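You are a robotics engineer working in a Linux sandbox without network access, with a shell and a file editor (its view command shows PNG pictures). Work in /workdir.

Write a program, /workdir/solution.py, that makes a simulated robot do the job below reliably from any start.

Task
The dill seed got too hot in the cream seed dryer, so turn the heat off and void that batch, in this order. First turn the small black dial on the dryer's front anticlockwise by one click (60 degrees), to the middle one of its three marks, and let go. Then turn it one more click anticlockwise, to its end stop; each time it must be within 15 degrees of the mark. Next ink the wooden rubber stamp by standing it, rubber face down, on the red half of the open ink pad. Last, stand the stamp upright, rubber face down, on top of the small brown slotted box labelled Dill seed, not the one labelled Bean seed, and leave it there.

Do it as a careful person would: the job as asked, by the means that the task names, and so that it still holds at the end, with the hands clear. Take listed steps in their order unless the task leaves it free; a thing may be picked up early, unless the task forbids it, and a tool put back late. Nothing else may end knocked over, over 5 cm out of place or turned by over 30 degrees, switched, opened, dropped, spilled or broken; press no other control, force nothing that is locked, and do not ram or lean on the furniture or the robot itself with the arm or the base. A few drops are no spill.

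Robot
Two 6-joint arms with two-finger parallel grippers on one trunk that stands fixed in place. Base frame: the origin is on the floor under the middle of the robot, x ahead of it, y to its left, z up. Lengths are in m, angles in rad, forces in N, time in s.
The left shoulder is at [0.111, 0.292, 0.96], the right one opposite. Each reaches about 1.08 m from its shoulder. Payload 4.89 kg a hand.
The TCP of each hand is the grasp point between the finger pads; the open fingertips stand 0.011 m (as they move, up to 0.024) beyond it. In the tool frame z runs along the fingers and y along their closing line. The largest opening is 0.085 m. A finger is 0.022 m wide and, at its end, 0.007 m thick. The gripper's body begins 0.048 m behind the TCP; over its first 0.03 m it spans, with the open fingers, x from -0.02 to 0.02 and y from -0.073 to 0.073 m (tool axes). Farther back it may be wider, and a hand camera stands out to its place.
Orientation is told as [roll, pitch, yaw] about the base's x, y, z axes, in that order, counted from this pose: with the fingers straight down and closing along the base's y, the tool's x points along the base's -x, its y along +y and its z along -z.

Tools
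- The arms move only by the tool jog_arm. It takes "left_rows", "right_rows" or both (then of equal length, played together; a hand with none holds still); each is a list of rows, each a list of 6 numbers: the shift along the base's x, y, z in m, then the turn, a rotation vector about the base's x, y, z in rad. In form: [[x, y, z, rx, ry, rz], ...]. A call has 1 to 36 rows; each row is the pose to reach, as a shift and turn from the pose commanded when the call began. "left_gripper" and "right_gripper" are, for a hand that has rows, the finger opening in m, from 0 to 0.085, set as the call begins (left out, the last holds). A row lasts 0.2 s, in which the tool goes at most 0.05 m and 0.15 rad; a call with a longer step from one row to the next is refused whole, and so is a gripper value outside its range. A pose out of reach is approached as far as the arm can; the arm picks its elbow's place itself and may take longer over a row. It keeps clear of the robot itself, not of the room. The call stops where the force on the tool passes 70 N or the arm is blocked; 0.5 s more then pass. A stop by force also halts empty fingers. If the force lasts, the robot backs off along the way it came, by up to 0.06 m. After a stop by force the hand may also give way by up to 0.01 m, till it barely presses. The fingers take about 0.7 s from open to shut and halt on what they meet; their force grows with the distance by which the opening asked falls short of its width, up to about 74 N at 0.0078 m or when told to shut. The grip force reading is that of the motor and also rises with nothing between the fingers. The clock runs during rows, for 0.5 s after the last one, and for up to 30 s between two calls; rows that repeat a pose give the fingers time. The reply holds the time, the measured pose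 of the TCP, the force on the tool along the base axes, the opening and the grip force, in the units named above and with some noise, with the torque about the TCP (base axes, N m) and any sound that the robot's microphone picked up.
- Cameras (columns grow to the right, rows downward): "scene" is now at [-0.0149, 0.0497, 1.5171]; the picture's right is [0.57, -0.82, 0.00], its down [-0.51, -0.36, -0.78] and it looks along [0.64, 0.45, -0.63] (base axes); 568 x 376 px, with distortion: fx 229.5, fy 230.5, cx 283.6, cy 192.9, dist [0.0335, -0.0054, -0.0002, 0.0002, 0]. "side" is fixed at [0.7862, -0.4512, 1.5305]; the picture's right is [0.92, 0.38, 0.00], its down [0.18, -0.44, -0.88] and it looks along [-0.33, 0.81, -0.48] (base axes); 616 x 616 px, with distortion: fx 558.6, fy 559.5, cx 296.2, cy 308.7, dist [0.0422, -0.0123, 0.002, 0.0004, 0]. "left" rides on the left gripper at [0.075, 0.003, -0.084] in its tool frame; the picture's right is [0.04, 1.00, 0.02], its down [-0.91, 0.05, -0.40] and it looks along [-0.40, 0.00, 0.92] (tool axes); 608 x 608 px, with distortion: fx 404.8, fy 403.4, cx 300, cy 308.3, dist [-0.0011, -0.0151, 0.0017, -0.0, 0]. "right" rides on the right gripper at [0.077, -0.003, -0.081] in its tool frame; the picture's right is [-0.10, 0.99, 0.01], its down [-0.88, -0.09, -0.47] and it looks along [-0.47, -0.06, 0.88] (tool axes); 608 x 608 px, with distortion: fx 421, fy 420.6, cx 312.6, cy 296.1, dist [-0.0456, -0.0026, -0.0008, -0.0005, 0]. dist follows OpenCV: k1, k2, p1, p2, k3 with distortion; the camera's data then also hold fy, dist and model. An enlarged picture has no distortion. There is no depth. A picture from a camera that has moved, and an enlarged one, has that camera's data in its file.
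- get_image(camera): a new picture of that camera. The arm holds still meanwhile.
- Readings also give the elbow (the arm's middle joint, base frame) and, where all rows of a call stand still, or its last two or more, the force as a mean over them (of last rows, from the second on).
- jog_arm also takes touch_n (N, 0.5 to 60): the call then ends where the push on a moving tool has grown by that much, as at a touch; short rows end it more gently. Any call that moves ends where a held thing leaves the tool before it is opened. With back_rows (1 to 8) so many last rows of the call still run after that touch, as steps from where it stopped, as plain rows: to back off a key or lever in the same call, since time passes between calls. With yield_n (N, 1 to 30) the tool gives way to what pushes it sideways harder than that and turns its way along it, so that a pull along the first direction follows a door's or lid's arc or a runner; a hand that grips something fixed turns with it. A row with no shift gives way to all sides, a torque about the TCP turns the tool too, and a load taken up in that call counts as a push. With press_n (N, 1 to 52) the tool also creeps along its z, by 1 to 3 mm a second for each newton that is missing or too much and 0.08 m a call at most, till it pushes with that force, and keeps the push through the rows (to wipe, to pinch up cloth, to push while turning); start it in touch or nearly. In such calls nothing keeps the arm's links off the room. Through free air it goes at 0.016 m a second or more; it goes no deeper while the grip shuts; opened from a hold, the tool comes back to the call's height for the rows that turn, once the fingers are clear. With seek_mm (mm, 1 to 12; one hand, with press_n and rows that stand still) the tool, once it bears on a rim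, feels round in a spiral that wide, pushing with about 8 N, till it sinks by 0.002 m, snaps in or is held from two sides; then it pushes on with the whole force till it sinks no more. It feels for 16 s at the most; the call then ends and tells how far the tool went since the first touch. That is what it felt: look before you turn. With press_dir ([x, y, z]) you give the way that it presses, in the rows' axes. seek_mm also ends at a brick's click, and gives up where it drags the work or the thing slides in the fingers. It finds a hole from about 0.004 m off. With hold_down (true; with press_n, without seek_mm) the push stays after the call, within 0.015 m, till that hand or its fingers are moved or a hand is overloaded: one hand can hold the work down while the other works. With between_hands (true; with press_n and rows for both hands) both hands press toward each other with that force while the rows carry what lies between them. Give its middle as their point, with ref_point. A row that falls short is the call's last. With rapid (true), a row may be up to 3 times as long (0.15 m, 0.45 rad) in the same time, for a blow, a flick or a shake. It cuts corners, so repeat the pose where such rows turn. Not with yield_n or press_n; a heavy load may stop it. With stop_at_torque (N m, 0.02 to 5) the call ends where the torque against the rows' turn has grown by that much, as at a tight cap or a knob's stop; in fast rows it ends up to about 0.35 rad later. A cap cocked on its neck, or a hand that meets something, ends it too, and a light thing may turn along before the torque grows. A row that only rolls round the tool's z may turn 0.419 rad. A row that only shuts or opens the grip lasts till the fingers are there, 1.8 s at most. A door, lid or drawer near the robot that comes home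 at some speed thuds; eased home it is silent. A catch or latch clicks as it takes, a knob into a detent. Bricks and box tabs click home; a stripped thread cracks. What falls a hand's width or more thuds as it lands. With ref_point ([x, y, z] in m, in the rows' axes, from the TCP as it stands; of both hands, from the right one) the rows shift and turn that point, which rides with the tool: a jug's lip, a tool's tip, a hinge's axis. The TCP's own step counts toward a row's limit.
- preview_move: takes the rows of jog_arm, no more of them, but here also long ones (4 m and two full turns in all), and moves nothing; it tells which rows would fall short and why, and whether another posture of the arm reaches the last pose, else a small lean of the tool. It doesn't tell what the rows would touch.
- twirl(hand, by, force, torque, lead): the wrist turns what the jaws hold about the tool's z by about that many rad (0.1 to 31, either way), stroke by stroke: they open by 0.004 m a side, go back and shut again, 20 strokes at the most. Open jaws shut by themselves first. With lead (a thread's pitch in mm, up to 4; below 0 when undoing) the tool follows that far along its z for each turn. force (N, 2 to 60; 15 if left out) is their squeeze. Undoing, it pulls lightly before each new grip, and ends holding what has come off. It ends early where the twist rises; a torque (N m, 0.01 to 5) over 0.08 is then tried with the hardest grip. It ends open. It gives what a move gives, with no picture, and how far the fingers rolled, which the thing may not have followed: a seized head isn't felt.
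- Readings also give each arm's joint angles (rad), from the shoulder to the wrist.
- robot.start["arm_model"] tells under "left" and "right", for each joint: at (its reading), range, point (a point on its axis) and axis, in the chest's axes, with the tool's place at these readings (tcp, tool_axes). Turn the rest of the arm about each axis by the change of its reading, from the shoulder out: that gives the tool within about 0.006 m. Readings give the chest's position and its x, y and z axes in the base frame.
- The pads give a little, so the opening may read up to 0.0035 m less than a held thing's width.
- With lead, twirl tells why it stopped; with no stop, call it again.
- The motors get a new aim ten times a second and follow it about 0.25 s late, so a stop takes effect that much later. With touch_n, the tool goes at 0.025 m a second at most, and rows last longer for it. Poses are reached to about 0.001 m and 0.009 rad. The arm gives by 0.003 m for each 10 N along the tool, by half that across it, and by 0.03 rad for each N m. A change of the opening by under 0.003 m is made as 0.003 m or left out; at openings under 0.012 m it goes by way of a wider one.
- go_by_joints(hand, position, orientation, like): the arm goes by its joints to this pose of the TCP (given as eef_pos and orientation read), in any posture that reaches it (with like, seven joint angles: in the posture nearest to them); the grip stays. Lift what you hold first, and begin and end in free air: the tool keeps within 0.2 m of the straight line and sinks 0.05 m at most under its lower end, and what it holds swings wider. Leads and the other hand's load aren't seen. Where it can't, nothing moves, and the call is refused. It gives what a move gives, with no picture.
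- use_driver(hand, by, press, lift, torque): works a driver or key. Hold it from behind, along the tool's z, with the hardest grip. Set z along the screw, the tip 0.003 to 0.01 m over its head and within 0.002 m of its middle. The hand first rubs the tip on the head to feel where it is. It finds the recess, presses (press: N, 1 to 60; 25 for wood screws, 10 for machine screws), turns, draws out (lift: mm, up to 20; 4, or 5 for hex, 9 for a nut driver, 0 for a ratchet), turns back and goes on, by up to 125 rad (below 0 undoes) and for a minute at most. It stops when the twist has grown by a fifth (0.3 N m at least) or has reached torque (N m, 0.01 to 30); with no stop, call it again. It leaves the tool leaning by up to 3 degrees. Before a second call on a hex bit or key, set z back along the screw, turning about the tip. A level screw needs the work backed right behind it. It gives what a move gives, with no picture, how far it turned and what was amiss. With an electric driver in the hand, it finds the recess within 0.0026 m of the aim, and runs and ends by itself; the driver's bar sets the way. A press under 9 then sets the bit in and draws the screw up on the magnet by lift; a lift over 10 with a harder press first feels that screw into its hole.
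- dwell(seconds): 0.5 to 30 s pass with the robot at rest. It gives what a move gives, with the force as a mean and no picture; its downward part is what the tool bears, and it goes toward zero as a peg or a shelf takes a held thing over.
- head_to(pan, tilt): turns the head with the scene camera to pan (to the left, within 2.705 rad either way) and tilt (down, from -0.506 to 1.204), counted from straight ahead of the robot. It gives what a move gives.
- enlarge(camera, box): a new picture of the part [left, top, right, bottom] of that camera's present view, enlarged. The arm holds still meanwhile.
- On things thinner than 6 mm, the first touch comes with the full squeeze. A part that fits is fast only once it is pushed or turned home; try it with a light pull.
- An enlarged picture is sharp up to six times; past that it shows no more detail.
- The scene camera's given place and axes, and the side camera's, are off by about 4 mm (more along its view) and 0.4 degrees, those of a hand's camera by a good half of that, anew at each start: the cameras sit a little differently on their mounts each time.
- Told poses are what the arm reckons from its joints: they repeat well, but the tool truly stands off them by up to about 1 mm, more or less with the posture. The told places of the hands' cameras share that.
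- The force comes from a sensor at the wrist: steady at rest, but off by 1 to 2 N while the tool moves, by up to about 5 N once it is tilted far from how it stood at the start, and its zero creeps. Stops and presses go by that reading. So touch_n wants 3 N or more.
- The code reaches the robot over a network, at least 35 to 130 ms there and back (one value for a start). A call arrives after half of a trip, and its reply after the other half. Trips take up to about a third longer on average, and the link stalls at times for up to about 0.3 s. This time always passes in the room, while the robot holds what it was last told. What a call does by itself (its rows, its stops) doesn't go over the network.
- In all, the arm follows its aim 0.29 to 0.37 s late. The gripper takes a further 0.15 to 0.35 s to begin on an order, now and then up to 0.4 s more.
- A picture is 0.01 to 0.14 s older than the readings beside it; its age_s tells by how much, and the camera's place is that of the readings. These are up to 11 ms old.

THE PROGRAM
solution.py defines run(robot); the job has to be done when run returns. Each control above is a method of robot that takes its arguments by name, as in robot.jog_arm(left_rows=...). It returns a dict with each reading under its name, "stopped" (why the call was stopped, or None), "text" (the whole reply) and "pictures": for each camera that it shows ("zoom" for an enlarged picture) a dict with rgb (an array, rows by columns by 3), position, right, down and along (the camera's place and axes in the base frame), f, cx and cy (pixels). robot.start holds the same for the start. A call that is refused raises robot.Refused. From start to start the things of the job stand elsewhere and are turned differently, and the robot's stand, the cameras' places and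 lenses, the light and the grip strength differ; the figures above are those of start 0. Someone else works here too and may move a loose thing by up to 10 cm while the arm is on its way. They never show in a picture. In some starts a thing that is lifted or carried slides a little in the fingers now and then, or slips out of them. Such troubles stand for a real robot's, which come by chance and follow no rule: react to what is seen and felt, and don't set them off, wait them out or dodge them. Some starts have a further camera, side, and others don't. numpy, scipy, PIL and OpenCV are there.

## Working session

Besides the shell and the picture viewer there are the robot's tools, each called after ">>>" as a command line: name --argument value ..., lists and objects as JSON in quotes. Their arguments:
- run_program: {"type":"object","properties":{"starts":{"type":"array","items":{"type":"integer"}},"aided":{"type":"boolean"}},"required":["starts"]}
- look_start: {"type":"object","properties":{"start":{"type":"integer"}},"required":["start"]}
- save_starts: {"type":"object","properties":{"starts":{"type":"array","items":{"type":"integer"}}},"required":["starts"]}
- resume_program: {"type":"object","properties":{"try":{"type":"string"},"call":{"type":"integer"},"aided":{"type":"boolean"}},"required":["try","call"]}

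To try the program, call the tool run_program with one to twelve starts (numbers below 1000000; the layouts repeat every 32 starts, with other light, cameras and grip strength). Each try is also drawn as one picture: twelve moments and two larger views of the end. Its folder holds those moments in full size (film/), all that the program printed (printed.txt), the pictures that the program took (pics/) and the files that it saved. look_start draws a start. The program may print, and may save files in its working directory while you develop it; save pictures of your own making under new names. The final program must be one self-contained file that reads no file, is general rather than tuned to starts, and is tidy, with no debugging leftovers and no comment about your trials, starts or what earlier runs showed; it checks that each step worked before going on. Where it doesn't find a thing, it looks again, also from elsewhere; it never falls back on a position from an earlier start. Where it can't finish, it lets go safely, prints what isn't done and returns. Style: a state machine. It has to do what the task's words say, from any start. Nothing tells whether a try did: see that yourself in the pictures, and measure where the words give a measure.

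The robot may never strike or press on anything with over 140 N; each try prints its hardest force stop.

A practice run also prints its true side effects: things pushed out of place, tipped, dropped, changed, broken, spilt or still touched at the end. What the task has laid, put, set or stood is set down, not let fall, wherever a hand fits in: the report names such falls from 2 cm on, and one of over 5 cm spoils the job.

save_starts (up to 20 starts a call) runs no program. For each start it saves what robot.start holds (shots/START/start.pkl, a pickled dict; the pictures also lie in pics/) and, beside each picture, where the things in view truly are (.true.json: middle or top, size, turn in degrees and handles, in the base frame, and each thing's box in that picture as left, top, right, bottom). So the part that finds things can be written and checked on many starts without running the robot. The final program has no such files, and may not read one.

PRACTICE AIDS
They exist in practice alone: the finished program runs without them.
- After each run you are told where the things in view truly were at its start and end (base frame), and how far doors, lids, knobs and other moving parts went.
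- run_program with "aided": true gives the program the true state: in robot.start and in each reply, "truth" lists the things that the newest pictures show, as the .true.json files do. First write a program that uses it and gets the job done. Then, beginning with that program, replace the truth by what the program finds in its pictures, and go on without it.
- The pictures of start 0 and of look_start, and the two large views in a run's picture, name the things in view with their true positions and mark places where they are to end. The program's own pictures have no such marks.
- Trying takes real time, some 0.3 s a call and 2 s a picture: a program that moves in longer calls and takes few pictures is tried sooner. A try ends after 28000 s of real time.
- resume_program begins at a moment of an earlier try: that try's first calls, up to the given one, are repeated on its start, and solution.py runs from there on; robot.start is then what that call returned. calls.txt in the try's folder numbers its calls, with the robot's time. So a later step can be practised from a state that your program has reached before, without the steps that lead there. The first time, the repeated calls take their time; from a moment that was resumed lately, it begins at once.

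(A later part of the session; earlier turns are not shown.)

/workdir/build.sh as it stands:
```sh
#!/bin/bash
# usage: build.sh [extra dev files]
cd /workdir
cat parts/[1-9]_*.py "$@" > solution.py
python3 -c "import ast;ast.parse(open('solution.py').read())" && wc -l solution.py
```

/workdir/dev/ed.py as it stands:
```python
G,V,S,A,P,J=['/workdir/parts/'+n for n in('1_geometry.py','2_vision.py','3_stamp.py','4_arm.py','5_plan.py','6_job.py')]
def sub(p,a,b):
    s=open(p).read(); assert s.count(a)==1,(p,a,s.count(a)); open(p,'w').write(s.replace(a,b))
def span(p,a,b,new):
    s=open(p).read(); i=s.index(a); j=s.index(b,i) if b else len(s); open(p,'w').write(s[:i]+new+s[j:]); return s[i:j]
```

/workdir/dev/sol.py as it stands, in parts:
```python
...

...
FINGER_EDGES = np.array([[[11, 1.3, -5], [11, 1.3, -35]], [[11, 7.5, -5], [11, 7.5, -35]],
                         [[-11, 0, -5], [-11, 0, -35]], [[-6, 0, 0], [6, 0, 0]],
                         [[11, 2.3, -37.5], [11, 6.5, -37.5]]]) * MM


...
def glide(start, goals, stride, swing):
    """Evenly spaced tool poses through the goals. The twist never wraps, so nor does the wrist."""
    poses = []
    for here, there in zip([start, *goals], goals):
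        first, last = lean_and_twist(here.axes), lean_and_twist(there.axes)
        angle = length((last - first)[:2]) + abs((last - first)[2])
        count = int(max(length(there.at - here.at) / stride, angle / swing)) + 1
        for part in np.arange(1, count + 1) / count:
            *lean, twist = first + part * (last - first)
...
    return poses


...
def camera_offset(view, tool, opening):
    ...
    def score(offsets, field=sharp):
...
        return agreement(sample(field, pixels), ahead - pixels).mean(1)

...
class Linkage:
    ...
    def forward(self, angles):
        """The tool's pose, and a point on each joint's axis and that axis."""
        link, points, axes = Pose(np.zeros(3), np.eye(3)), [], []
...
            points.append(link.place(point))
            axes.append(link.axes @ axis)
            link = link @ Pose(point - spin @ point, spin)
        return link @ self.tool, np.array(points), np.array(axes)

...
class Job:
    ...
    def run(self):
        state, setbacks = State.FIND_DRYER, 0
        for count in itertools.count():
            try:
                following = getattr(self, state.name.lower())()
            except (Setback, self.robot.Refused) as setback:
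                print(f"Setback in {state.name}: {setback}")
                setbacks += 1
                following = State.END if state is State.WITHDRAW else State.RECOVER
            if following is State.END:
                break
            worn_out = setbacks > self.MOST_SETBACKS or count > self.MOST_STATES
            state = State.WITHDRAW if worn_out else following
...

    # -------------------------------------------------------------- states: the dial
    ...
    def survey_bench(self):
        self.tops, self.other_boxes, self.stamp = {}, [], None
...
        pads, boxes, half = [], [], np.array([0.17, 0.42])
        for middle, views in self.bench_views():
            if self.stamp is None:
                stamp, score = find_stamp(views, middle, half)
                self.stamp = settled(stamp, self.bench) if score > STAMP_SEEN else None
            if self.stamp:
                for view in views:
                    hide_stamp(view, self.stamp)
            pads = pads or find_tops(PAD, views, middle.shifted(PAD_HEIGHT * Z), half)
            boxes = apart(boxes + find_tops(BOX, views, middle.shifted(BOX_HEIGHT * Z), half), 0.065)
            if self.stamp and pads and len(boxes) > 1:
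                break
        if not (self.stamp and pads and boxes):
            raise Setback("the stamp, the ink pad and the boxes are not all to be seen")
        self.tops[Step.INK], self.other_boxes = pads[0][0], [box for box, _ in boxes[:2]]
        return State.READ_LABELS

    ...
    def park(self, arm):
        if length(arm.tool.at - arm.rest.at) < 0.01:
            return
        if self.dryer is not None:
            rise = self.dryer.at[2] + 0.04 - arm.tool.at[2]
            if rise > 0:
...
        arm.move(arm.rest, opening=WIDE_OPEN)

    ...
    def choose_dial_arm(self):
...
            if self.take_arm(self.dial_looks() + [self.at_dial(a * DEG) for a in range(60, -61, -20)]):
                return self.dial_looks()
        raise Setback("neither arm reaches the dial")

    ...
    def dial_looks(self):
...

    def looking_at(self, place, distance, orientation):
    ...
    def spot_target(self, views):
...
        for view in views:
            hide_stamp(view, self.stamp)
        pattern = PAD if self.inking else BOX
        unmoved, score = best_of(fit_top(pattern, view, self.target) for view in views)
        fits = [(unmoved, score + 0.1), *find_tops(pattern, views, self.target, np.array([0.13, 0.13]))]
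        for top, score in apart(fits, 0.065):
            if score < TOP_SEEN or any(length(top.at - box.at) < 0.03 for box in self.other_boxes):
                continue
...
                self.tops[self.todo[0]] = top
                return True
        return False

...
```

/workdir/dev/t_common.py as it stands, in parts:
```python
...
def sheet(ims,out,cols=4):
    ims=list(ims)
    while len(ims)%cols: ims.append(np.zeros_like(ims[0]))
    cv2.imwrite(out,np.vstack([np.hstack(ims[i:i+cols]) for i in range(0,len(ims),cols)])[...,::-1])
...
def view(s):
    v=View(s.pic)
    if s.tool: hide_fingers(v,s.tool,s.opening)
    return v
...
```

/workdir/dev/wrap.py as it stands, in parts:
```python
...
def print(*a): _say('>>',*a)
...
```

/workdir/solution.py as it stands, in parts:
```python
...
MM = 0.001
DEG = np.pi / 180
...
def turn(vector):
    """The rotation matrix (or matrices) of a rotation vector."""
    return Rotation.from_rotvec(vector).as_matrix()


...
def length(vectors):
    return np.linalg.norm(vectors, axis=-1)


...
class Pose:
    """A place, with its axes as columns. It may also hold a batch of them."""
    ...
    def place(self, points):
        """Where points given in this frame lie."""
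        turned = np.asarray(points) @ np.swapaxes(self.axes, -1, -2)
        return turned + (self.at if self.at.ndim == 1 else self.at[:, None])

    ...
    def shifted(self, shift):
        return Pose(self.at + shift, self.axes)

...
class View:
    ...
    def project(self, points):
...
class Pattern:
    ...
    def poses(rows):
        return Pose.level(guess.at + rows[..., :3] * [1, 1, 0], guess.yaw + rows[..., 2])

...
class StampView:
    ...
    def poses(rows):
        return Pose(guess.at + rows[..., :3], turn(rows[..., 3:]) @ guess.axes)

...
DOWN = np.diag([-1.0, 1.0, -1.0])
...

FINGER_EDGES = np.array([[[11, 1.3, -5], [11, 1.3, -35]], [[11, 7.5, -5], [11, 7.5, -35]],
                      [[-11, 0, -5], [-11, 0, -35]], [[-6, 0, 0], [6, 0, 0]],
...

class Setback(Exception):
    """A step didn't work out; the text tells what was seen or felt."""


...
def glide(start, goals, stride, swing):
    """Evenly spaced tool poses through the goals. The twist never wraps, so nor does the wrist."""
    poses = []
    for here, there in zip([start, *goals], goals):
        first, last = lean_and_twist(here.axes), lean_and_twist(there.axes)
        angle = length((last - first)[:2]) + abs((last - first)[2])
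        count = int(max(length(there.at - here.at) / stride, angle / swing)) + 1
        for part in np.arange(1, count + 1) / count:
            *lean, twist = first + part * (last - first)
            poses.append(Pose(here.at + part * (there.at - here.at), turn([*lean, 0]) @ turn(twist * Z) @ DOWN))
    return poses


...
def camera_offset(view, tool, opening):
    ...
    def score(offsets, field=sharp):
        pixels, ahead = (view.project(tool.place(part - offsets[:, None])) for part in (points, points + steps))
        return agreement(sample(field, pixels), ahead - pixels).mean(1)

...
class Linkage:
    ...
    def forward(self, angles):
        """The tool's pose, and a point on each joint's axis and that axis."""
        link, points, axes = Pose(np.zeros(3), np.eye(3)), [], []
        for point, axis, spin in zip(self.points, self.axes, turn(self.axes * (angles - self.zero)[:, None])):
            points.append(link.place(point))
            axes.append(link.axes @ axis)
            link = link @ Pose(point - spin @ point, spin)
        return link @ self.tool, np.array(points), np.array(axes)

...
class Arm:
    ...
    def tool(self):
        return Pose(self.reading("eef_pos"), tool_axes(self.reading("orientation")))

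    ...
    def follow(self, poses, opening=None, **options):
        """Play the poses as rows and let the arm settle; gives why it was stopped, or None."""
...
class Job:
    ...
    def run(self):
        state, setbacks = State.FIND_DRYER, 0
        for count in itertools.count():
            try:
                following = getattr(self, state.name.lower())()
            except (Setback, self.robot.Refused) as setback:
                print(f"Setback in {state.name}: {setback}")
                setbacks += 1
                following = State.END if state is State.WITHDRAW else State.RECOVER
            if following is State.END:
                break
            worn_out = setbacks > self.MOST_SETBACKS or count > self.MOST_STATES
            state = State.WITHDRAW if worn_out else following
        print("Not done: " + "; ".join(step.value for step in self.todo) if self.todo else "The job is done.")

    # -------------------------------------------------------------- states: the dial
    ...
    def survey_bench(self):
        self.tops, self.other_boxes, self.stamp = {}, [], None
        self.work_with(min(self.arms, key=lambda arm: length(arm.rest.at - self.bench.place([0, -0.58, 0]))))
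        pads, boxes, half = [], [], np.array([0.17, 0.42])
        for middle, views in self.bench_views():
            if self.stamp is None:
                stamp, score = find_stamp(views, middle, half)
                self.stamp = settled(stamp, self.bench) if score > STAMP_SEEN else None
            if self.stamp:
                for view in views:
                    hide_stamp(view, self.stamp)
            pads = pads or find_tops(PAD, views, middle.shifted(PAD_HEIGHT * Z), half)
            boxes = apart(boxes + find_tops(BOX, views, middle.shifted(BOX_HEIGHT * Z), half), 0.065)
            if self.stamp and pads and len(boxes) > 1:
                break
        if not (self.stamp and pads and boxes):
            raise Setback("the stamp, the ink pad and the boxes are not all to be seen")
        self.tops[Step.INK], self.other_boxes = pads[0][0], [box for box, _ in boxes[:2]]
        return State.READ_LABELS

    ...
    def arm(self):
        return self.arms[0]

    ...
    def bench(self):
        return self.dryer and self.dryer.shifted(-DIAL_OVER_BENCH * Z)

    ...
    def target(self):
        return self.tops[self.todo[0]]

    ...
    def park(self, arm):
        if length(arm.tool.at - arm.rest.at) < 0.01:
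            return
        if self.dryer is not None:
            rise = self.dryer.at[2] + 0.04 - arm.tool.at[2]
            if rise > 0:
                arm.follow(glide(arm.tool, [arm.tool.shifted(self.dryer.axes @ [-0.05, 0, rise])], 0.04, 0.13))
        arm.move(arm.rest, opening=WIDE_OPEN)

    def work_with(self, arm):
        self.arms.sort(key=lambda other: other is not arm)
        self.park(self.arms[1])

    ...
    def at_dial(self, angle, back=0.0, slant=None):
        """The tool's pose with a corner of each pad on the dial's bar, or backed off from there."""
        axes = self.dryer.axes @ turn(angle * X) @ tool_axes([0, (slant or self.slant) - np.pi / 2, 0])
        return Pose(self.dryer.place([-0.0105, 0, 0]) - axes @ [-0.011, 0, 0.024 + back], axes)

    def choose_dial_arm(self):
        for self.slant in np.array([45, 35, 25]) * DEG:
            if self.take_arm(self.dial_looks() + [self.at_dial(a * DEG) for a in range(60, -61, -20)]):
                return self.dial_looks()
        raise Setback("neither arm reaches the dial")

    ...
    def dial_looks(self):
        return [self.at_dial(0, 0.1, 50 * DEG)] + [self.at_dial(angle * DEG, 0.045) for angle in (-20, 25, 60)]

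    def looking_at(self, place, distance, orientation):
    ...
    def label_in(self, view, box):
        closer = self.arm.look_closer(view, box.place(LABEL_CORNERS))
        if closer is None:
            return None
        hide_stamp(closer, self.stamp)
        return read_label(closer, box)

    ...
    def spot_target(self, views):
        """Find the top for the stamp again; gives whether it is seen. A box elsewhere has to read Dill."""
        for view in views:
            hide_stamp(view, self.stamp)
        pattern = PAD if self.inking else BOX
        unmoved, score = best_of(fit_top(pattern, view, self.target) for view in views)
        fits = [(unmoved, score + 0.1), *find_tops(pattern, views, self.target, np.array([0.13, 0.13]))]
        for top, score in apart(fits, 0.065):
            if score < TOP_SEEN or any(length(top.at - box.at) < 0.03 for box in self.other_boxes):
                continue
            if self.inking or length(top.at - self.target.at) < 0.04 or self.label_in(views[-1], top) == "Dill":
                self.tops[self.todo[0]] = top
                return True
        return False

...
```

```bash
cd /workdir/dev && python3 - <<'EOF'
from ed import *
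sub(A,'''            poses.append(Pose(here.at + part * (there.at - here.at), turn([*lean, 0]) @ turn(twist * Z) @ DOWN))
''','''            axes = turn([*lean, 0]) @ turn(twist * Z) @ DOWN
            poses.append(Pose(here.at + part * (there.at - here.at), axes))
''')
sub(A,'''        pixels, ahead = (view.project(tool.place(part - offsets[:, None])) for part in (points, points + steps))
''','''        pixels = view.project(tool.place(points - offsets[:, None]))
        ahead = view.project(tool.place(points + steps - offsets[:, None]))
''')
sub(A,'''        for point, axis, spin in zip(self.points, self.axes, turn(self.axes * (angles - self.zero)[:, None])):
''','''        spins = turn(self.axes * (angles - self.zero)[:, None])
        for point, axis, spin in zip(self.points, self.axes, spins):
''')
span(A,'FINGER_EDGES = ','\n\nclass Setback','''# The ends of a finger pad's edges, counted from the tip of its inside.
FINGER_EDGES = np.array([[[11, 1.3, -5], [11, 1.3, -35]], [[11, 7.5, -5], [11, 7.5, -35]],
                         [[-11, 0, -5], [-11, 0, -35]], [[-6, 0, 0], [6, 0, 0]],
                         [[11, 2.3, -37.5], [11, 6.5, -37.5]]]) * MM
''')
sub(J,'''        print("Not done: " + "; ".join(step.value for step in self.todo) if self.todo else "The job is done.")
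''','''        undone = "; ".join(step.value for step in self.todo)
        print(f"Not done: {undone}." if undone else "The job is done.")
''')
sub(J,'''        self.work_with(min(self.arms, key=lambda arm: length(arm.rest.at - self.bench.place([0, -0.58, 0]))))
''','''        beside_dryer = self.bench.place([0, -0.58, 0])
        self.work_with(min(self.arms, key=lambda arm: length(arm.rest.at - beside_dryer)))
''')
sub(J,'''                arm.follow(glide(arm.tool, [arm.tool.shifted(self.dryer.axes @ [-0.05, 0, rise])], 0.04, 0.13))
''','''                above = arm.tool.shifted(self.dryer.axes @ [-0.05, 0, rise])
                arm.follow(glide(arm.tool, [above], 0.04, 0.13))
''')
sub(J,'''        return [self.at_dial(0, 0.1, 50 * DEG)] + [self.at_dial(angle * DEG, 0.045) for angle in (-20, 25, 60)]
''','''        close_by = [self.at_dial(angle * DEG, 0.045) for angle in (-20, 25, 60)]
        return [self.at_dial(0, 0.1, 50 * DEG), *close_by]
''')
sub(J,'''        """Find the top for the stamp again; gives whether it is seen. A box elsewhere has to read Dill."""
''','''        """Find the stamp's top again; gives whether it is seen. A box elsewhere has to read Dill."""
''')
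sub(J,'''            if self.inking or length(top.at - self.target.at) < 0.04 or self.label_in(views[-1], top) == "Dill":
''','''            in_place = length(top.at - self.target.at) < 0.04
            if self.inking or in_place or self.label_in(views[-1], top) == "Dill":
''')
sub(J,'''        for self.slant in np.array([45, 35, 25]) * DEG:
''','''        for slant in (45, 35, 25):
            self.slant = slant * DEG
''')
EOF
OMP_NUM_THREADS=1 python3 t_plan.py | cut -c1-190; cd /workdir && ./build.sh && awk 'length>105' solution.py | wc -l; grep -nE "open\(|pickle|truth|import " solution.py; tail -3 solution.py
```

```text
0 43 left 45 lll lll lll lll 3 3 | 3 l [0, 0, 4]>[0, 0, 8] d9 0.7s | 3 l [0, 0, 38]>[0, 0, -24] d9 0.7s | 3
1 7 left 45 rrr lll lrr rrr 3 3 | 3 r [0, 0, 37]>[0, 0, -51] d9 0.6s | 3 r [-15, -2, -81]>[6, -14, 23] d9 0.9s | 3
2 1 left 45 rrr rrr rrr rrr 3 3 | 3 r [0, 0, -26]>[0, 0, 12] d9 0.6s | 3 r [0, 0, 42]>[0, 0, -45] d9 0.6s | 3
3 6 left 45 rrr rrr rrr rrr 3 3 | 3 r [0, 0, -36]>[0, 0, 38] d9 0.6s | 3 r [0, 0, -7]>[0, 0, -6] d9 0.6s | 3
4 6 left 45 rrr lll lrr rrr 3 3 | 3 r [0, 0, -1]>[0, 0, 3] d9 0.6s | 3 r [0, 0, 3]>[0, 0, -24] d9 0.5s | 3
5 -41 left 45 rrr rrr rrr rrr 3 3 | 3 r [0, 0, -38]>[0, 0, 30] d9 0.6s | 3 r [0, 0, 0]>[0, 0, 14] d9 0.6s | 3
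6 -45 left 45 rrr rrr rrr rrr 3 3 | 3 r [0, 0, 14]>[0, 0, -16] d9 0.6s | 3 r [0, 0, 29]>[0, 0, -30] d9 0.6s | 3
7 1 left 45 rrr lll lrr rrr 3 3 | 3 r [0, 0, 12]>[0, 0, -12] d9 0.6s | 3 r [0, 0, 3]>[0, 0, 4] d9 0.6s | 3
8 3 left 45 rrr lll lrr rrr 3 3 | 3 r [0, 0, -31]>[0, 0, 40] d9 0.6s | 3 r [0, 0, 10]>[0, 0, -1] d9 0.6s | 3
9 4 left 45 rrr lll lrr rrr 3 3 | 3 r [0, 0, -35]>[0, 0, 23] d9 0.7s | 3 r [0, 0, -37]>[0, 0, 32] d9 0.7s | 3
10 1 left 45 rrr lll lrr rrr 3 3 | 3 r [0, 0, 38]>[0, 0, -32] d9 0.7s | 3 r [0, 0, -17]>[0, 0, 9] d9 0.6s | 3
11 2 left 45 rrr lll lrr rrr 3 3 | 3 r [0, 0, -25]>[0, 0, 13] d9 0.6s | 3 r [0, 0, -32]>[0, 0, 41] d9 0.6s | 3
12 1 left 45 rrr lll lrr rrr 3 3 | 3 r [0, 0, 34]>[0, 0, -39] d9 0.7s | 3 r [0, 0, 6]>[0, 0, -19] d9 0.6s | 3
13 0 left 45 rrr lll lrr rrr 3 3 | 3 r [0, 0, 45]>[0, 0, -40] d9 0.6s | 3 r [0, 0, -40]>[0, 0, 45] d9 0.6s | 3
14 0 left 45 rrr rrr rrr rrr 3 3 | 3 r [0, 0, 2]>[0, 0, 11] d9 0.7s | 3 r [0, 0, 41]>[0, 0, -43] d9 0.6s | 3
15 -7 left 45 rrr lll lrr rrr 3 3 | 3 r [0, 0, 17]>[0, 0, -25] d9 0.7s | 3 r [0, 0, -10]>[0, 0, 5] d9 0.6s | 3
16 43 left 45 lll lll lll lll 3 3 | 3 l [0, 0, -8]>[0, 0, -2] d9 0.6s | 3 l [0, 0, -32]>[0, 0, 34] d9 0.7s | 3
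17 39 left 45 lll lll ll lll 3 3 | 3 l [0, 0, 1]>[0, 0, 6] d9 0.6s | 3 l [0, 0, 36]>[0, 0, -41] d9 0.6s | 3
18 1 left 45 rrr lll lrr rrr 3 3 | 3 r [0, 0, 27]>[0, 0, -22] d9 0.6s | 3 r [0, 0, -7]>[0, 0, -6] d9 0.6s | 3
19 45 left 45 lll lll lll lll 3 3 | 3 l [0, 0, 6]>[0, 0, -4] d9 0.6s | 3 l [0, 0, -4]>[0, 0, -2] d9 0.6s | 3
1405 solution.py
0
7:import copy
8:import enum
9:import itertools
10:from dataclasses import dataclass
12:import cv2
13:import numpy as np
14:from scipy.spatial.transform import Rotation

def run(robot):
    Job(robot).run()
```

>>> run_program --starts '[20,21,22,23,24,25,26,27,28,29,30,31]' --aided false

```text
start 20: the program ran to its end; ended at 240 s after 91 calls; force stops 0; side effects: flashlight tipped; flashlight was pushed out of place; picture: runs/012_start20/film.png
truly, at the start (base frame, m): seed dryer heat dial middle [0.654, 0.491, 1.119], turned to 60.0 degrees (shut -60.0, open 60.0); rubber stamp middle [0.613, -0.091, 0.906], turned -71.0 degrees; ink pad top [0.695, -0.257, 0.881], turned 53.0 degrees; seed drying box middle [0.709, 0.027, 0.882], turned 36.0 degrees; seed dryer start key middle [0.684, 0.289, 1.119], slid to -0.0 (shut 0.0, open 0.003); seed dryer door middle [0.682, 0.386, 0.979], turned to 0.0 degrees (shut 0.0, open 100.0)
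truly, at the end (base frame, m): seed dryer heat dial middle [0.654, 0.491, 1.119], turned to -59.6 degrees (shut -60.0, open 60.0); rubber stamp middle [0.709, 0.027, 0.936], turned -143.0 degrees; ink pad top [0.695, -0.258, 0.881], turned 53.0 degrees; seed drying box middle [0.709, 0.027, 0.882], turned 36.0 degrees; seed dryer start key middle [0.684, 0.289, 1.119], slid to -0.0 (shut 0.0, open 0.003)
truly, parts that move: seed dryer heat dial turns from -60 (shut) to 60 (open) degrees: 60 at the start, -59.6 to 60 on the way, -59.6 at the end; seed dryer start key slides from 0 (shut) to 3 (open) mm: -0 at the start, -0 to -0 on the way, -0 at the end; seed dryer door turns from 0 (shut) to 100 (open) degrees: 0 at the start, 0 to 0 on the way, 0 at the end; disc polisher start key slides from 0 (shut) to 3 (open) mm: -0 at the start, -0 to -0 on the way, -0 at the end; disc polisher lid turns from 0 (shut) to 95 (open) degrees: -0 at the start, -0 to -0 on the way, -0 at the end; tape eraser erase key slides from 0 (shut) to 3 (open) mm: -0 at the start, -0 to -0 on the way, -0 at the end; badge press arm turns from 0 (shut) to 32 (open) degrees: -0 at the start, -0 to -0 on the way, -0 at the end
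Done: turn the dial to its middle mark.
Done: turn the dial to its end stop.
Done: ink the stamp on the pad.
Done: stand the stamp on the Dill seed box.
The job is done.

start 21: the program ran to its end; ended at 223 s after 87 calls; force stops 0; side effects: none; picture: runs/012_start21/film.png
truly, at the start (base frame, m): seed dryer heat dial middle [0.806, -0.369, 1.12], turned to 60.0 degrees (shut -60.0, open 60.0); rubber stamp middle [0.314, -0.685, 0.907], turned 121.0 degrees; ink pad top [0.273, -0.772, 0.882], turned 148.0 degrees; seed drying box middle [0.433, -0.673, 0.883], turned -83.0 degrees; seed dryer start key middle [0.651, -0.503, 1.12], slid to -0.0 (shut 0.0, open 0.003)
truly, at the end (base frame, m): seed dryer heat dial middle [0.806, -0.369, 1.12], turned to -60.0 degrees (shut -60.0, open 60.0); rubber stamp middle [0.432, -0.674, 0.937], turned 97.0 degrees; ink pad top [0.273, -0.772, 0.882], turned 148.0 degrees; seed drying box middle [0.433, -0.673, 0.883], turned -83.0 degrees; seed dryer start key middle [0.651, -0.503, 1.12], slid to -0.0 (shut 0.0, open 0.003); seed drying box middle [0.506, -0.515, 0.883], turned -141.0 degrees; disc polisher start key middle [0.497, -0.741, 0.91], slid to -0.0 (shut 0.0, open 0.003)
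truly, parts that move: seed dryer heat dial turns from -60 (shut) to 60 (open) degrees: 60 at the start, -60 to 60 on the way, -60 at the end; seed dryer start key slides from 0 (shut) to 3 (open) mm: -0 at the start, -0 to -0 on the way, -0 at the end; seed dryer door turns from 0 (shut) to 100 (open) degrees: 0 at the start, 0 to 0 on the way, 0 at the end; disc polisher start key slides from 0 (shut) to 3 (open) mm: -0 at the start, -0 to -0 on the way, -0 at the end; disc polisher lid turns from 0 (shut) to 95 (open) degrees: -0 at the start, -0 to -0 on the way, -0 at the end; tape eraser erase key slides from 0 (shut) to 3 (open) mm: -0 at the start, -0 to -0 on the way, -0 at the end; badge press arm turns from 0 (shut) to 32 (open) degrees: -0 at the start, -0 to -0 on the way, -0 at the end
Done: turn the dial to its middle mark.
Done: turn the dial to its end stop.
Done: ink the stamp on the pad.
Done: stand the stamp on the Dill seed box.
The job is done.

start 22: the program ran to its end; ended at 249 s after 91 calls; force stops 0; side effects: none; picture: runs/012_start22/film.png
truly, at the start (base frame, m): seed dryer heat dial middle [0.712, 0.479, 1.105], turned to 60.0 degrees (shut -60.0, open 60.0); rubber stamp middle [0.753, -0.083, 0.892], turned 12.0 degrees; ink pad top [0.761, -0.284, 0.867], turned -4.0 degrees; seed drying box middle [0.735, 0.031, 0.868], turned -47.0 degrees
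truly, at the end (base frame, m): seed dryer heat dial middle [0.712, 0.479, 1.105], turned to -59.9 degrees (shut -60.0, open 60.0); rubber stamp middle [0.733, 0.03, 0.922], turned -47.0 degrees; ink pad top [0.762, -0.284, 0.867], turned -4.0 degrees; seed drying box middle [0.735, 0.031, 0.868], turned -47.0 degrees
truly, parts that move: seed dryer heat dial turns from -60 (shut) to 60 (open) degrees: 60 at the start, -59.9 to 60 on the way, -59.9 at the end; seed dryer start key slides from 0 (shut) to 3 (open) mm: -0 at the start, -0 to -0 on the way, -0 at the end; seed dryer door turns from 0 (shut) to 100 (open) degrees: 0 at the start, 0 to 0 on the way, 0 at the end; disc polisher start key slides from 0 (shut) to 3 (open) mm: -0 at the start, -0 to -0 on the way, -0 at the end; disc polisher lid turns from 0 (shut) to 95 (open) degrees: -0 at the start, -0 to -0 on the way, -0 at the end; tape eraser erase key slides from 0 (shut) to 3 (open) mm: -0 at the start, -0 to -0 on the way, -0 at the end
Done: turn the dial to its middle mark.
Done: turn the dial to its end stop.
Done: ink the stamp on the pad.
Done: stand the stamp on the Dill seed box.
The job is done.

start 23: the program ran to its end; ended at 221 s after 87 calls; force stops 0; side effects: none; picture: runs/012_start23/film.png
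truly, at the start (base frame, m): seed dryer heat dial middle [0.748, 0.408, 1.115], turned to 60.0 degrees (shut -60.0, open 60.0); rubber stamp middle [0.728, -0.211, 0.902], turned -59.0 degrees; ink pad top [0.645, -0.299, 0.877], turned -114.0 degrees; seed drying box middle [0.64, -0.068, 0.878], turned 82.0 degrees
truly, at the end (base frame, m): seed dryer heat dial middle [0.748, 0.408, 1.115], turned to -60.0 degrees (shut -60.0, open 60.0); rubber stamp middle [0.64, -0.068, 0.932], turned -96.0 degrees; ink pad top [0.645, -0.299, 0.877], turned -114.0 degrees; seed drying box middle [0.64, -0.068, 0.878], turned 82.0 degrees
truly, parts that move: seed dryer heat dial turns from -60 (shut) to 60 (open) degrees: 60 at the start, -60 to 60 on the way, -60 at the end; seed dryer start key slides from 0 (shut) to 3 (open) mm: -0 at the start, -0 to -0 on the way, -0 at the end; seed dryer door turns from 0 (shut) to 100 (open) degrees: 0 at the start, 0 to 0 on the way, 0 at the end; disc polisher start key slides from 0 (shut) to 3 (open) mm: -0 at the start, -0 to -0 on the way, -0 at the end; disc polisher lid turns from 0 (shut) to 95 (open) degrees: -0 at the start, -0 to -0 on the way, -0 at the end; tape eraser erase key slides from 0 (shut) to 3 (open) mm: -0 at the start, -0 to -0 on the way, -0 at the end; badge press arm turns from 0 (shut) to 32 (open) degrees: -0 at the start, -0 to -0 on the way, -0 at the end
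Done: turn the dial to its middle mark.
Done: turn the dial to its end stop.
Done: ink the stamp on the pad.
Done: stand the stamp on the Dill seed box.
The job is done.

start 24: the program ran to its end; ended at 233 s after 91 calls; force stops 0; side effects: none; picture: runs/012_start24/film.png
truly, at the start (base frame, m): seed dryer heat dial middle [0.711, 0.36, 1.111], turned to 60.0 degrees (shut -60.0, open 60.0); rubber stamp middle [0.613, -0.269, 0.898], turned 143.0 degrees; ink pad top [0.683, -0.383, 0.873], turned -73.0 degrees; seed drying box middle [0.64, -0.097, 0.874], turned -114.0 degrees
truly, at the end (base frame, m): seed dryer heat dial middle [0.711, 0.36, 1.111], turned to -60.0 degrees (shut -60.0, open 60.0); rubber stamp middle [0.639, -0.098, 0.928], turned 66.0 degrees; ink pad top [0.683, -0.383, 0.873], turned -73.0 degrees; seed drying box middle [0.64, -0.097, 0.874], turned -114.0 degrees
truly, parts that move: seed dryer heat dial turns from -60 (shut) to 60 (open) degrees: 60 at the start, -60 to 60 on the way, -60 at the end; seed dryer start key slides from 0 (shut) to 3 (open) mm: -0 at the start, -0 to -0 on the way, -0 at the end; seed dryer door turns from 0 (shut) to 100 (open) degrees: 0 at the start, 0 to 0 on the way, 0 at the end; disc polisher start key slides from 0 (shut) to 3 (open) mm: -0 at the start, -0 to -0 on the way, -0 at the end; disc polisher lid turns from 0 (shut) to 95 (open) degrees: -0 at the start, -0 to -0 on the way, -0 at the end; tape eraser erase key slides from 0 (shut) to 3 (open) mm: -0 at the start, -0 to -0 on the way, -0 at the end; badge press arm turns from 0 (shut) to 32 (open) degrees: -0 at the start, -0 to -0 on the way, -0 at the end
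Done: turn the dial to its middle mark.
Done: turn the dial to its end stop.
Done: ink the stamp on the pad.
Done: stand the stamp on the Dill seed box.
The job is done.

start 25: the program ran to its end; ended at 232 s after 91 calls; force stops 0; side effects: none; picture: runs/012_start25/film.png
truly, at the start (base frame, m): seed dryer heat dial middle [0.746, 0.377, 1.113], turned to 60.0 degrees (shut -60.0, open 60.0); rubber stamp middle [0.773, -0.195, 0.9], turned -27.0 degrees; ink pad top [0.683, -0.353, 0.875], turned -108.0 degrees; seed drying box middle [0.763, -0.102, 0.876], turned -178.0 degrees; seed dryer start key middle [0.764, 0.173, 1.113], slid to -0.0 (shut 0.0, open 0.003)
truly, at the end (base frame, m): seed dryer heat dial middle [0.746, 0.377, 1.113], turned to -60.0 degrees (shut -60.0, open 60.0); rubber stamp middle [0.763, -0.101, 0.93], turned -177.0 degrees; ink pad top [0.683, -0.353, 0.875], turned -108.0 degrees; seed drying box middle [0.763, -0.102, 0.876], turned -178.0 degrees
truly, parts that move: seed dryer heat dial turns from -60 (shut) to 60 (open) degrees: 60 at the start, -60 to 60 on the way, -60 at the end; seed dryer start key slides from 0 (shut) to 3 (open) mm: -0 at the start, -0 to -0 on the way, -0 at the end; seed dryer door turns from 0 (shut) to 100 (open) degrees: 0 at the start, 0 to 0 on the way, 0 at the end; disc polisher start key slides from 0 (shut) to 3 (open) mm: -0 at the start, -0 to -0 on the way, -0 at the end; disc polisher lid turns from 0 (shut) to 95 (open) degrees: -0 at the start, -0 to -0 on the way, -0 at the end; tape eraser erase key slides from 0 (shut) to 3 (open) mm: -0 at the start, -0 to -0 on the way, -0 at the end; badge press arm turns from 0 (shut) to 32 (open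) degrees: -0 at the start, -0 to -0 on the way, -0 at the end
Done: turn the dial to its middle mark.
Done: turn the dial to its end stop.
Done: ink the stamp on the pad.
Done: stand the stamp on the Dill seed box.
The job is done.

start 26: the program ran to its end; ended at 227 s after 89 calls; force stops 0; side effects: none; picture: runs/012_start26/film.png
truly, at the start (base frame, m): seed dryer heat dial middle [0.736, 0.365, 1.109], turned to 60.0 degrees (shut -60.0, open 60.0); rubber stamp middle [0.665, -0.198, 0.896], turned -25.0 degrees; ink pad top [0.699, -0.329, 0.871], turned -139.0 degrees; seed drying box middle [0.709, -0.078, 0.872], turned -171.0 degrees
truly, at the end (base frame, m): seed dryer heat dial middle [0.736, 0.365, 1.109], turned to -59.8 degrees (shut -60.0, open 60.0); rubber stamp middle [0.71, -0.077, 0.926], turned 9.0 degrees; ink pad top [0.7, -0.329, 0.871], turned -139.0 degrees; seed drying box middle [0.709, -0.078, 0.872], turned -171.0 degrees
truly, parts that move: seed dryer heat dial turns from -60 (shut) to 60 (open) degrees: 60 at the start, -59.8 to 60 on the way, -59.8 at the end; seed dryer start key slides from 0 (shut) to 3 (open) mm: -0 at the start, -0 to -0 on the way, -0 at the end; seed dryer door turns from 0 (shut) to 100 (open) degrees: 0 at the start, 0 to 0 on the way, 0 at the end; disc polisher start key slides from 0 (shut) to 3 (open) mm: -0 at the start, -0 to -0 on the way, -0 at the end; disc polisher lid turns from 0 (shut) to 95 (open) degrees: -0 at the start, -0 to -0 on the way, -0 at the end; tape eraser erase key slides from 0 (shut) to 3 (open) mm: -0 at the start, -0 to -0 on the way, -0 at the end; badge press arm turns from 0 (shut) to 32 (open) degrees: -0 at the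 start, -0 to -0 on the way, -0 at the end
Done: turn the dial to its middle mark.
Done: turn the dial to its end stop.
Done: ink the stamp on the pad.
Done: stand the stamp on the Dill seed box.
The job is done.

start 27: the program ran to its end; ended at 247 s after 100 calls; force stops 0; side effects: none; picture: runs/012_start27/film.png
truly, at the start (base frame, m): seed dryer heat dial middle [0.265, 0.779, 1.119], turned to 60.0 degrees (shut -60.0, open 60.0); rubber stamp middle [0.609, 0.349, 0.906], turned 56.0 degrees; ink pad top [0.685, 0.22, 0.881], turned 116.0 degrees; seed drying box middle [0.523, 0.388, 0.882], turned 23.0 degrees; seed dryer start key middle [0.406, 0.63, 1.119], slid to -0.0 (shut 0.0, open 0.003)
truly, at the end (base frame, m): seed dryer heat dial middle [0.265, 0.779, 1.119], turned to -59.9 degrees (shut -60.0, open 60.0); rubber stamp middle [0.521, 0.389, 0.936], turned -159.0 degrees; ink pad top [0.685, 0.22, 0.881], turned 116.0 degrees; seed drying box middle [0.523, 0.388, 0.882], turned 23.0 degrees; seed dryer start key middle [0.406, 0.63, 1.119], slid to -0.0 (shut 0.0, open 0.003); seed dryer door middle [0.348, 0.709, 0.979], turned to 0.0 degrees (shut 0.0, open 100.0); seed dryer middle [0.448, 0.801, 1.009], turned -48.0 degrees; seed drying box middle [0.425, 0.486, 0.882], turned -48.0 degrees
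truly, parts that move: seed dryer heat dial turns from -60 (shut) to 60 (open) degrees: 60 at the start, -59.9 to 60 on the way, -59.9 at the end; seed dryer start key slides from 0 (shut) to 3 (open) mm: -0 at the start, -0 to -0 on the way, -0 at the end; seed dryer door turns from 0 (shut) to 100 (open) degrees: 0 at the start, 0 to 0 on the way, 0 at the end; disc polisher start key slides from 0 (shut) to 3 (open) mm: -0 at the start, -0 to -0 on the way, -0 at the end; disc polisher lid turns from 0 (shut) to 95 (open) degrees: -0 at the start, -0 to -0 on the way, -0 at the end; tape eraser erase key slides from 0 (shut) to 3 (open) mm: -0 at the start, -0 to -0 on the way, -0 at the end; badge press arm turns from 0 (shut) to 32 (open) degrees: -0 at the start, -0 to -0 on the way, -0 at the end
Setback in MEASURE_DIAL: neither arm reaches the dial
Done: turn the dial to its middle mark.
Done: turn the dial to its end stop.
Done: ink the stamp on the pad.
Done: stand the stamp on the Dill seed box.
The job is done.

start 28: the program ran to its end; ended at 227 s after 89 calls; force stops 0; side effects: none; picture: runs/012_start28/film.png
truly, at the start (base frame, m): seed dryer heat dial middle [0.714, 0.43, 1.105], turned to 60.0 degrees (shut -60.0, open 60.0); rubber stamp middle [0.687, -0.145, 0.892], turned 103.0 degrees; ink pad top [0.622, -0.299, 0.867], turned -47.0 degrees; seed drying box middle [0.597, -0.104, 0.868], turned -23.0 degrees
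truly, at the end (base frame, m): seed dryer heat dial middle [0.714, 0.43, 1.105], turned to -59.8 degrees (shut -60.0, open 60.0); rubber stamp middle [0.597, -0.103, 0.922], turned 156.0 degrees; ink pad top [0.622, -0.299, 0.867], turned -47.0 degrees; seed drying box middle [0.598, -0.103, 0.868], turned -23.0 degrees
truly, parts that move: seed dryer heat dial turns from -60 (shut) to 60 (open) degrees: 60 at the start, -59.8 to 60 on the way, -59.8 at the end; seed dryer start key slides from 0 (shut) to 3 (open) mm: -0 at the start, -0 to -0 on the way, -0 at the end; seed dryer door turns from 0 (shut) to 100 (open) degrees: 0 at the start, 0 to 0 on the way, 0 at the end; disc polisher start key slides from 0 (shut) to 3 (open) mm: -0 at the start, -0 to -0 on the way, -0 at the end; disc polisher lid turns from 0 (shut) to 95 (open) degrees: -0 at the start, -0 to -0 on the way, -0 at the end; tape eraser erase key slides from 0 (shut) to 3 (open) mm: -0 at the start, -0 to -0 on the way, -0 at the end; badge press arm turns from 0 (shut) to 32 (open) degrees: -0 at the start, -0 to -0 on the way, -0 at the end
Done: turn the dial to its middle mark.
Done: turn the dial to its end stop.
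Done: ink the stamp on the pad.
Done: stand the stamp on the Dill seed box.
The job is done.

start 29: the program ran to its end; ended at 242 s after 91 calls; force stops 0; side effects: none; picture: runs/012_start29/film.png
truly, at the start (base frame, m): seed dryer heat dial middle [0.771, 0.283, 1.122], turned to 60.0 degrees (shut -60.0, open 60.0); rubber stamp middle [0.599, -0.299, 0.909], turned -113.0 degrees; ink pad top [0.672, -0.452, 0.884], turned -45.0 degrees; seed drying box middle [0.69, -0.171, 0.885], turned 73.0 degrees; sponge middle [0.774, 0.709, 0.936]
truly, at the end (base frame, m): seed dryer heat dial middle [0.771, 0.283, 1.122], turned to -60.0 degrees (shut -60.0, open 60.0); rubber stamp middle [0.691, -0.169, 0.939], turned -108.0 degrees; ink pad top [0.672, -0.452, 0.884], turned -45.0 degrees; seed drying box middle [0.69, -0.171, 0.885], turned 73.0 degrees
truly, parts that move: seed dryer heat dial turns from -60 (shut) to 60 (open) degrees: 60 at the start, -60 to 60 on the way, -60 at the end; seed dryer start key slides from 0 (shut) to 3 (open) mm: -0 at the start, -0 to -0 on the way, -0 at the end; seed dryer door turns from 0 (shut) to 100 (open) degrees: 0 at the start, 0 to 0 on the way, 0 at the end; disc polisher start key slides from 0 (shut) to 3 (open) mm: -0 at the start, -0 to -0 on the way, -0 at the end; disc polisher lid turns from 0 (shut) to 95 (open) degrees: -0 at the start, -0 to -0 on the way, -0 at the end; tape eraser erase key slides from 0 (shut) to 3 (open) mm: -0 at the start, -0 to -0 on the way, -0 at the end; badge press arm turns from 0 (shut) to 32 (open) degrees: -0 at the start, -0 to -0 on the way, -0 at the end
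Done: turn the dial to its middle mark.
Done: turn the dial to its end stop.
Done: ink the stamp on the pad.
Done: stand the stamp on the Dill seed box.
The job is done.

start 30: the program ran to its end; ended at 246 s after 95 calls; force stops 0; side effects: none; picture: runs/012_start30/film.png
truly, at the start (base frame, m): seed dryer heat dial middle [0.75, -0.264, 1.108], turned to 60.0 degrees (shut -60.0, open 60.0); rubber stamp middle [0.309, -0.566, 0.895], turned 115.0 degrees; ink pad top [0.188, -0.716, 0.87], turned -164.0 degrees; seed drying box middle [0.364, -0.5, 0.871], turned 121.0 degrees; seed dryer start key middle [0.608, -0.412, 1.108], slid to -0.0 (shut 0.0, open 0.003)
truly, at the end (base frame, m): seed dryer heat dial middle [0.75, -0.264, 1.108], turned to -59.9 degrees (shut -60.0, open 60.0); rubber stamp middle [0.358, -0.5, 0.925], turned 125.0 degrees; ink pad top [0.188, -0.716, 0.87], turned -164.0 degrees; seed drying box middle [0.364, -0.5, 0.871], turned 121.0 degrees; seed dryer start key middle [0.608, -0.412, 1.108], slid to -0.0 (shut 0.0, open 0.003); disc polisher start key middle [0.476, -0.663, 0.898], slid to -0.0 (shut 0.0, open 0.003)
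truly, parts that move: seed dryer heat dial turns from -60 (shut) to 60 (open) degrees: 60 at the start, -59.9 to 60 on the way, -59.9 at the end; seed dryer start key slides from 0 (shut) to 3 (open) mm: -0 at the start, -0 to -0 on the way, -0 at the end; disc polisher start key slides from 0 (shut) to 3 (open) mm: -0 at the start, -0 to -0 on the way, -0 at the end; seed dryer door turns from 0 (shut) to 100 (open) degrees: 0 at the start, 0 to 0 on the way, 0 at the end; disc polisher lid turns from 0 (shut) to 95 (open) degrees: -0 at the start, -0 to -0 on the way, -0 at the end; tape eraser erase key slides from 0 (shut) to 3 (open) mm: -0 at the start, -0 to -0 on the way, -0 at the end; badge press arm turns from 0 (shut) to 32 (open) degrees: -0 at the start, -0 to -0 on the way, -0 at the end
Done: turn the dial to its middle mark.
Done: turn the dial to its end stop.
Done: ink the stamp on the pad.
Done: stand the stamp on the Dill seed box.
The job is done.

start 31: the program ran to its end; ended at 238 s after 91 calls; force stops 0; side effects: none; picture: runs/012_start31/film.png
truly, at the start (base frame, m): seed dryer heat dial middle [0.785, -0.23, 1.102], turned to 60.0 degrees (shut -60.0, open 60.0); rubber stamp middle [0.348, -0.628, 0.889], turned 148.0 degrees; ink pad top [0.307, -0.776, 0.864], turned 7.0 degrees; seed drying box middle [0.423, -0.543, 0.865], turned -137.0 degrees
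truly, at the end (base frame, m): seed dryer heat dial middle [0.785, -0.23, 1.102], turned to -60.0 degrees (shut -60.0, open 60.0); rubber stamp middle [0.422, -0.543, 0.919], turned -136.0 degrees; ink pad top [0.307, -0.776, 0.865], turned 7.0 degrees; seed drying box middle [0.423, -0.543, 0.865], turned -137.0 degrees; seed dryer start key middle [0.655, -0.389, 1.102], slid to -0.0 (shut 0.0, open 0.003)
truly, parts that move: seed dryer heat dial turns from -60 (shut) to 60 (open) degrees: 60 at the start, -60 to 60 on the way, -60 at the end; seed dryer start key slides from 0 (shut) to 3 (open) mm: -0 at the start, -0 to -0 on the way, -0 at the end; seed dryer door turns from 0 (shut) to 100 (open) degrees: 0 at the start, 0 to 0 on the way, 0 at the end; disc polisher start key slides from 0 (shut) to 3 (open) mm: -0 at the start, -0 to -0 on the way, -0 at the end; disc polisher lid turns from 0 (shut) to 95 (open) degrees: -0 at the start, -0 to -0 on the way, -0 at the end; tape eraser erase key slides from 0 (shut) to 3 (open) mm: -0 at the start, -0 to -0 on the way, -0 at the end; badge press arm turns from 0 (shut) to 32 (open) degrees: -0 at the start, -0 to -0 on the way, -0 at the end
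Done: turn the dial to its middle mark.
Done: turn the dial to its end stop.
Done: ink the stamp on the pad.
Done: stand the stamp on the Dill seed box.
The job is done.
```

View /workdir/runs/012_start20/film.png

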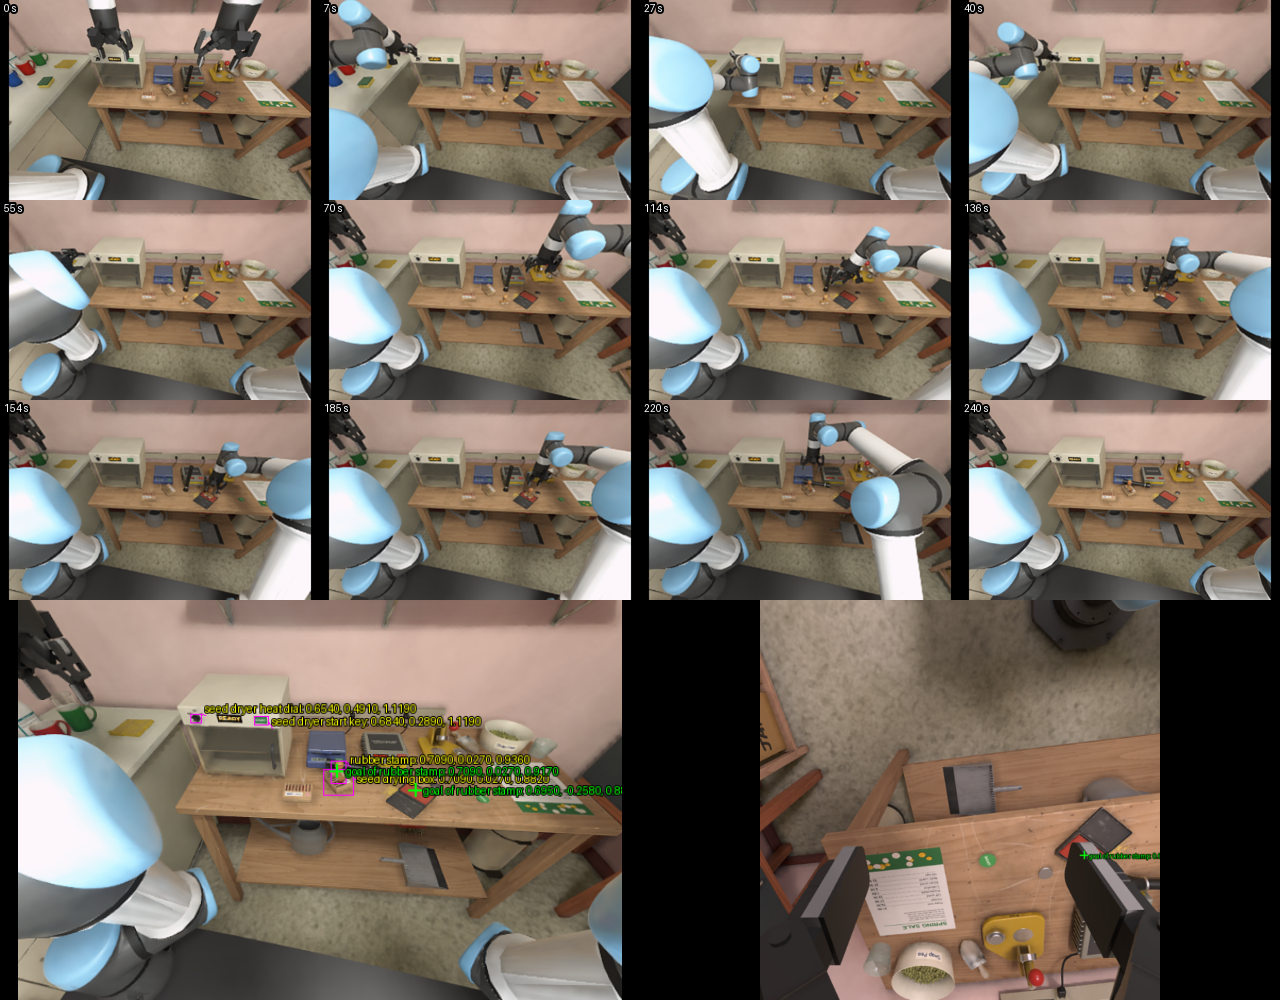

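```bash
cd /workdir && cp solution.py dev/solution_run012.py && ls runs/012_start20 runs/012_start20/film runs/012_start20/pics | tr '\n' ' ' | cut -c1-2500; echo; head -36 runs/012_start20/calls.txt | cut -c1-150; echo; head -16 runs/012_start27/calls.txt | cut -c1-150
```

```text
runs/012_start20: calls.txt film film.png pics printed.txt solution.py  runs/012_start20/film: 00_0s.png 01_7s.png 02_27s.png 03_40s.png 04_55s.png 05_70s.png 06_114s.png 07_136s.png 08_154s.png 09_185s.png 10_220s.png 11_240s.png  runs/012_start20/pics: 000_left.json 000_left.png 000_right.json 000_right.png 000_scene.json 000_scene.png 000_side.json 000_side.png 001_scene.json 001_scene.png 005_left.json 005_left.png 007_left.json 007_left.png 010_left.json 010_left.png 012_left.json 012_left.png 013_left.json 013_left.png 023_left.json 023_left.png 032_left.json 032_left.png 038_right.json 038_right.png 040_right.json 040_right.png 043_right.json 043_right.png 046_right.json 046_right.png 047_zoom.json 047_zoom.png 049_right.json 049_right.png 050_zoom.json 050_zoom.png 052_right.json 052_right.png 055_right.json 055_right.png 058_right.json 058_right.png 061_right.json 061_right.png 063_right.json 063_right.png 067_right.json 067_right.png 069_right.json 069_right.png 070_right.json 070_right.png 074_right.json 074_right.png 079_right.json 079_right.png 081_right.json 081_right.png 084_right.json 084_right.png 087_right.json 087_right.png 089_right.json 089_right.png 093_right.json 093_right.png 095_right.json 095_right.png 097_right.json 097_right.png 098_right.json 098_right.png 102_right.json 102_right.png 107_right.json 107_right.png 109_right.json 109_right.png 111_right.json 111_right.png 

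1 0.1 s get_image
2 4.4 s jog_arm
3 7.2 s jog_arm
4 7.3 s get_image
5 10.2 s jog_arm
6 10.3 s get_image
7 13.1 s jog_arm
8 13.2 s get_image
9 15.6 s jog_arm
10 15.8 s get_image
11 21.8 s get_image
12 24.1 s jog_arm
13 26.8 s jog_arm
14 29.3 s jog_arm
15 33.6 s jog_arm
16 35.8 s jog_arm
17 37.6 s jog_arm
18 37.7 s get_image
19 40.0 s jog_arm
20 42.8 s jog_arm
21 44.8 s jog_arm
22 49.1 s jog_arm
23 51.5 s jog_arm
24 53.3 s jog_arm
25 53.4 s get_image
26 55.4 s jog_arm
27 59.4 s jog_arm
28 64.4 s jog_arm
29 64.5 s get_image
30 67.5 s jog_arm
31 67.6 s get_image
32 69.8 s jog_arm
33 69.9 s get_image
34 102.5 s jog_arm
35 102.6 s get_image
36 102.8 s enlarge

1 0.1 s get_image
2 3.4 s jog_arm
3 3.4 s get_image
4 8.6 s jog_arm
5 8.7 s get_image
6 13.5 s jog_arm
7 17.8 s jog_arm
8 17.9 s get_image
9 23.0 s jog_arm
10 28.0 s jog_arm
11 31.5 s jog_arm
12 31.6 s get_image
13 34.5 s jog_arm
14 34.6 s get_image
15 37.2 s jog_arm
16 37.3 s get_image
```

```bash
cd /workdir/dev && cat > t8.py <<'EOF'
from t_common import *
d='/workdir/runs/012_start20/pics/'
ims=[]
for n in ['000_side','038_right','040_right','043_right','049_right','052_right','055_right','058_right','089_right','093_right','095_right','097_right']:
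    im=cv2.resize(cv2.imread(d+n+'.png')[...,::-1],(400,400),interpolation=cv2.INTER_AREA).copy(); cv2.putText(im,n,(4,16),0,0.55,(255,255,0),2); ims.append(im)
sheet(ims,'/workdir/pics/s20.png',4)
EOF
OMP_NUM_THREADS=1 python3 t8.py; cat ../runs/012_start20/pics/040_right.json
```

```text
{"position": [0.4872, -0.0548, 1.2109], "right": [-0.1065, 0.994, 0.0228], "down": [0.7574, 0.0663, 0.6496], "along": [0.6443, 0.0864, -0.7599], "f": 412.8, "cx": 303.9, "cy": 309.3, "fy": 413.4, "dist": [-0.0495, 0.0172, 0.0009, 0.0002, 0], "model": "radial", "age_s": 0.031}
```

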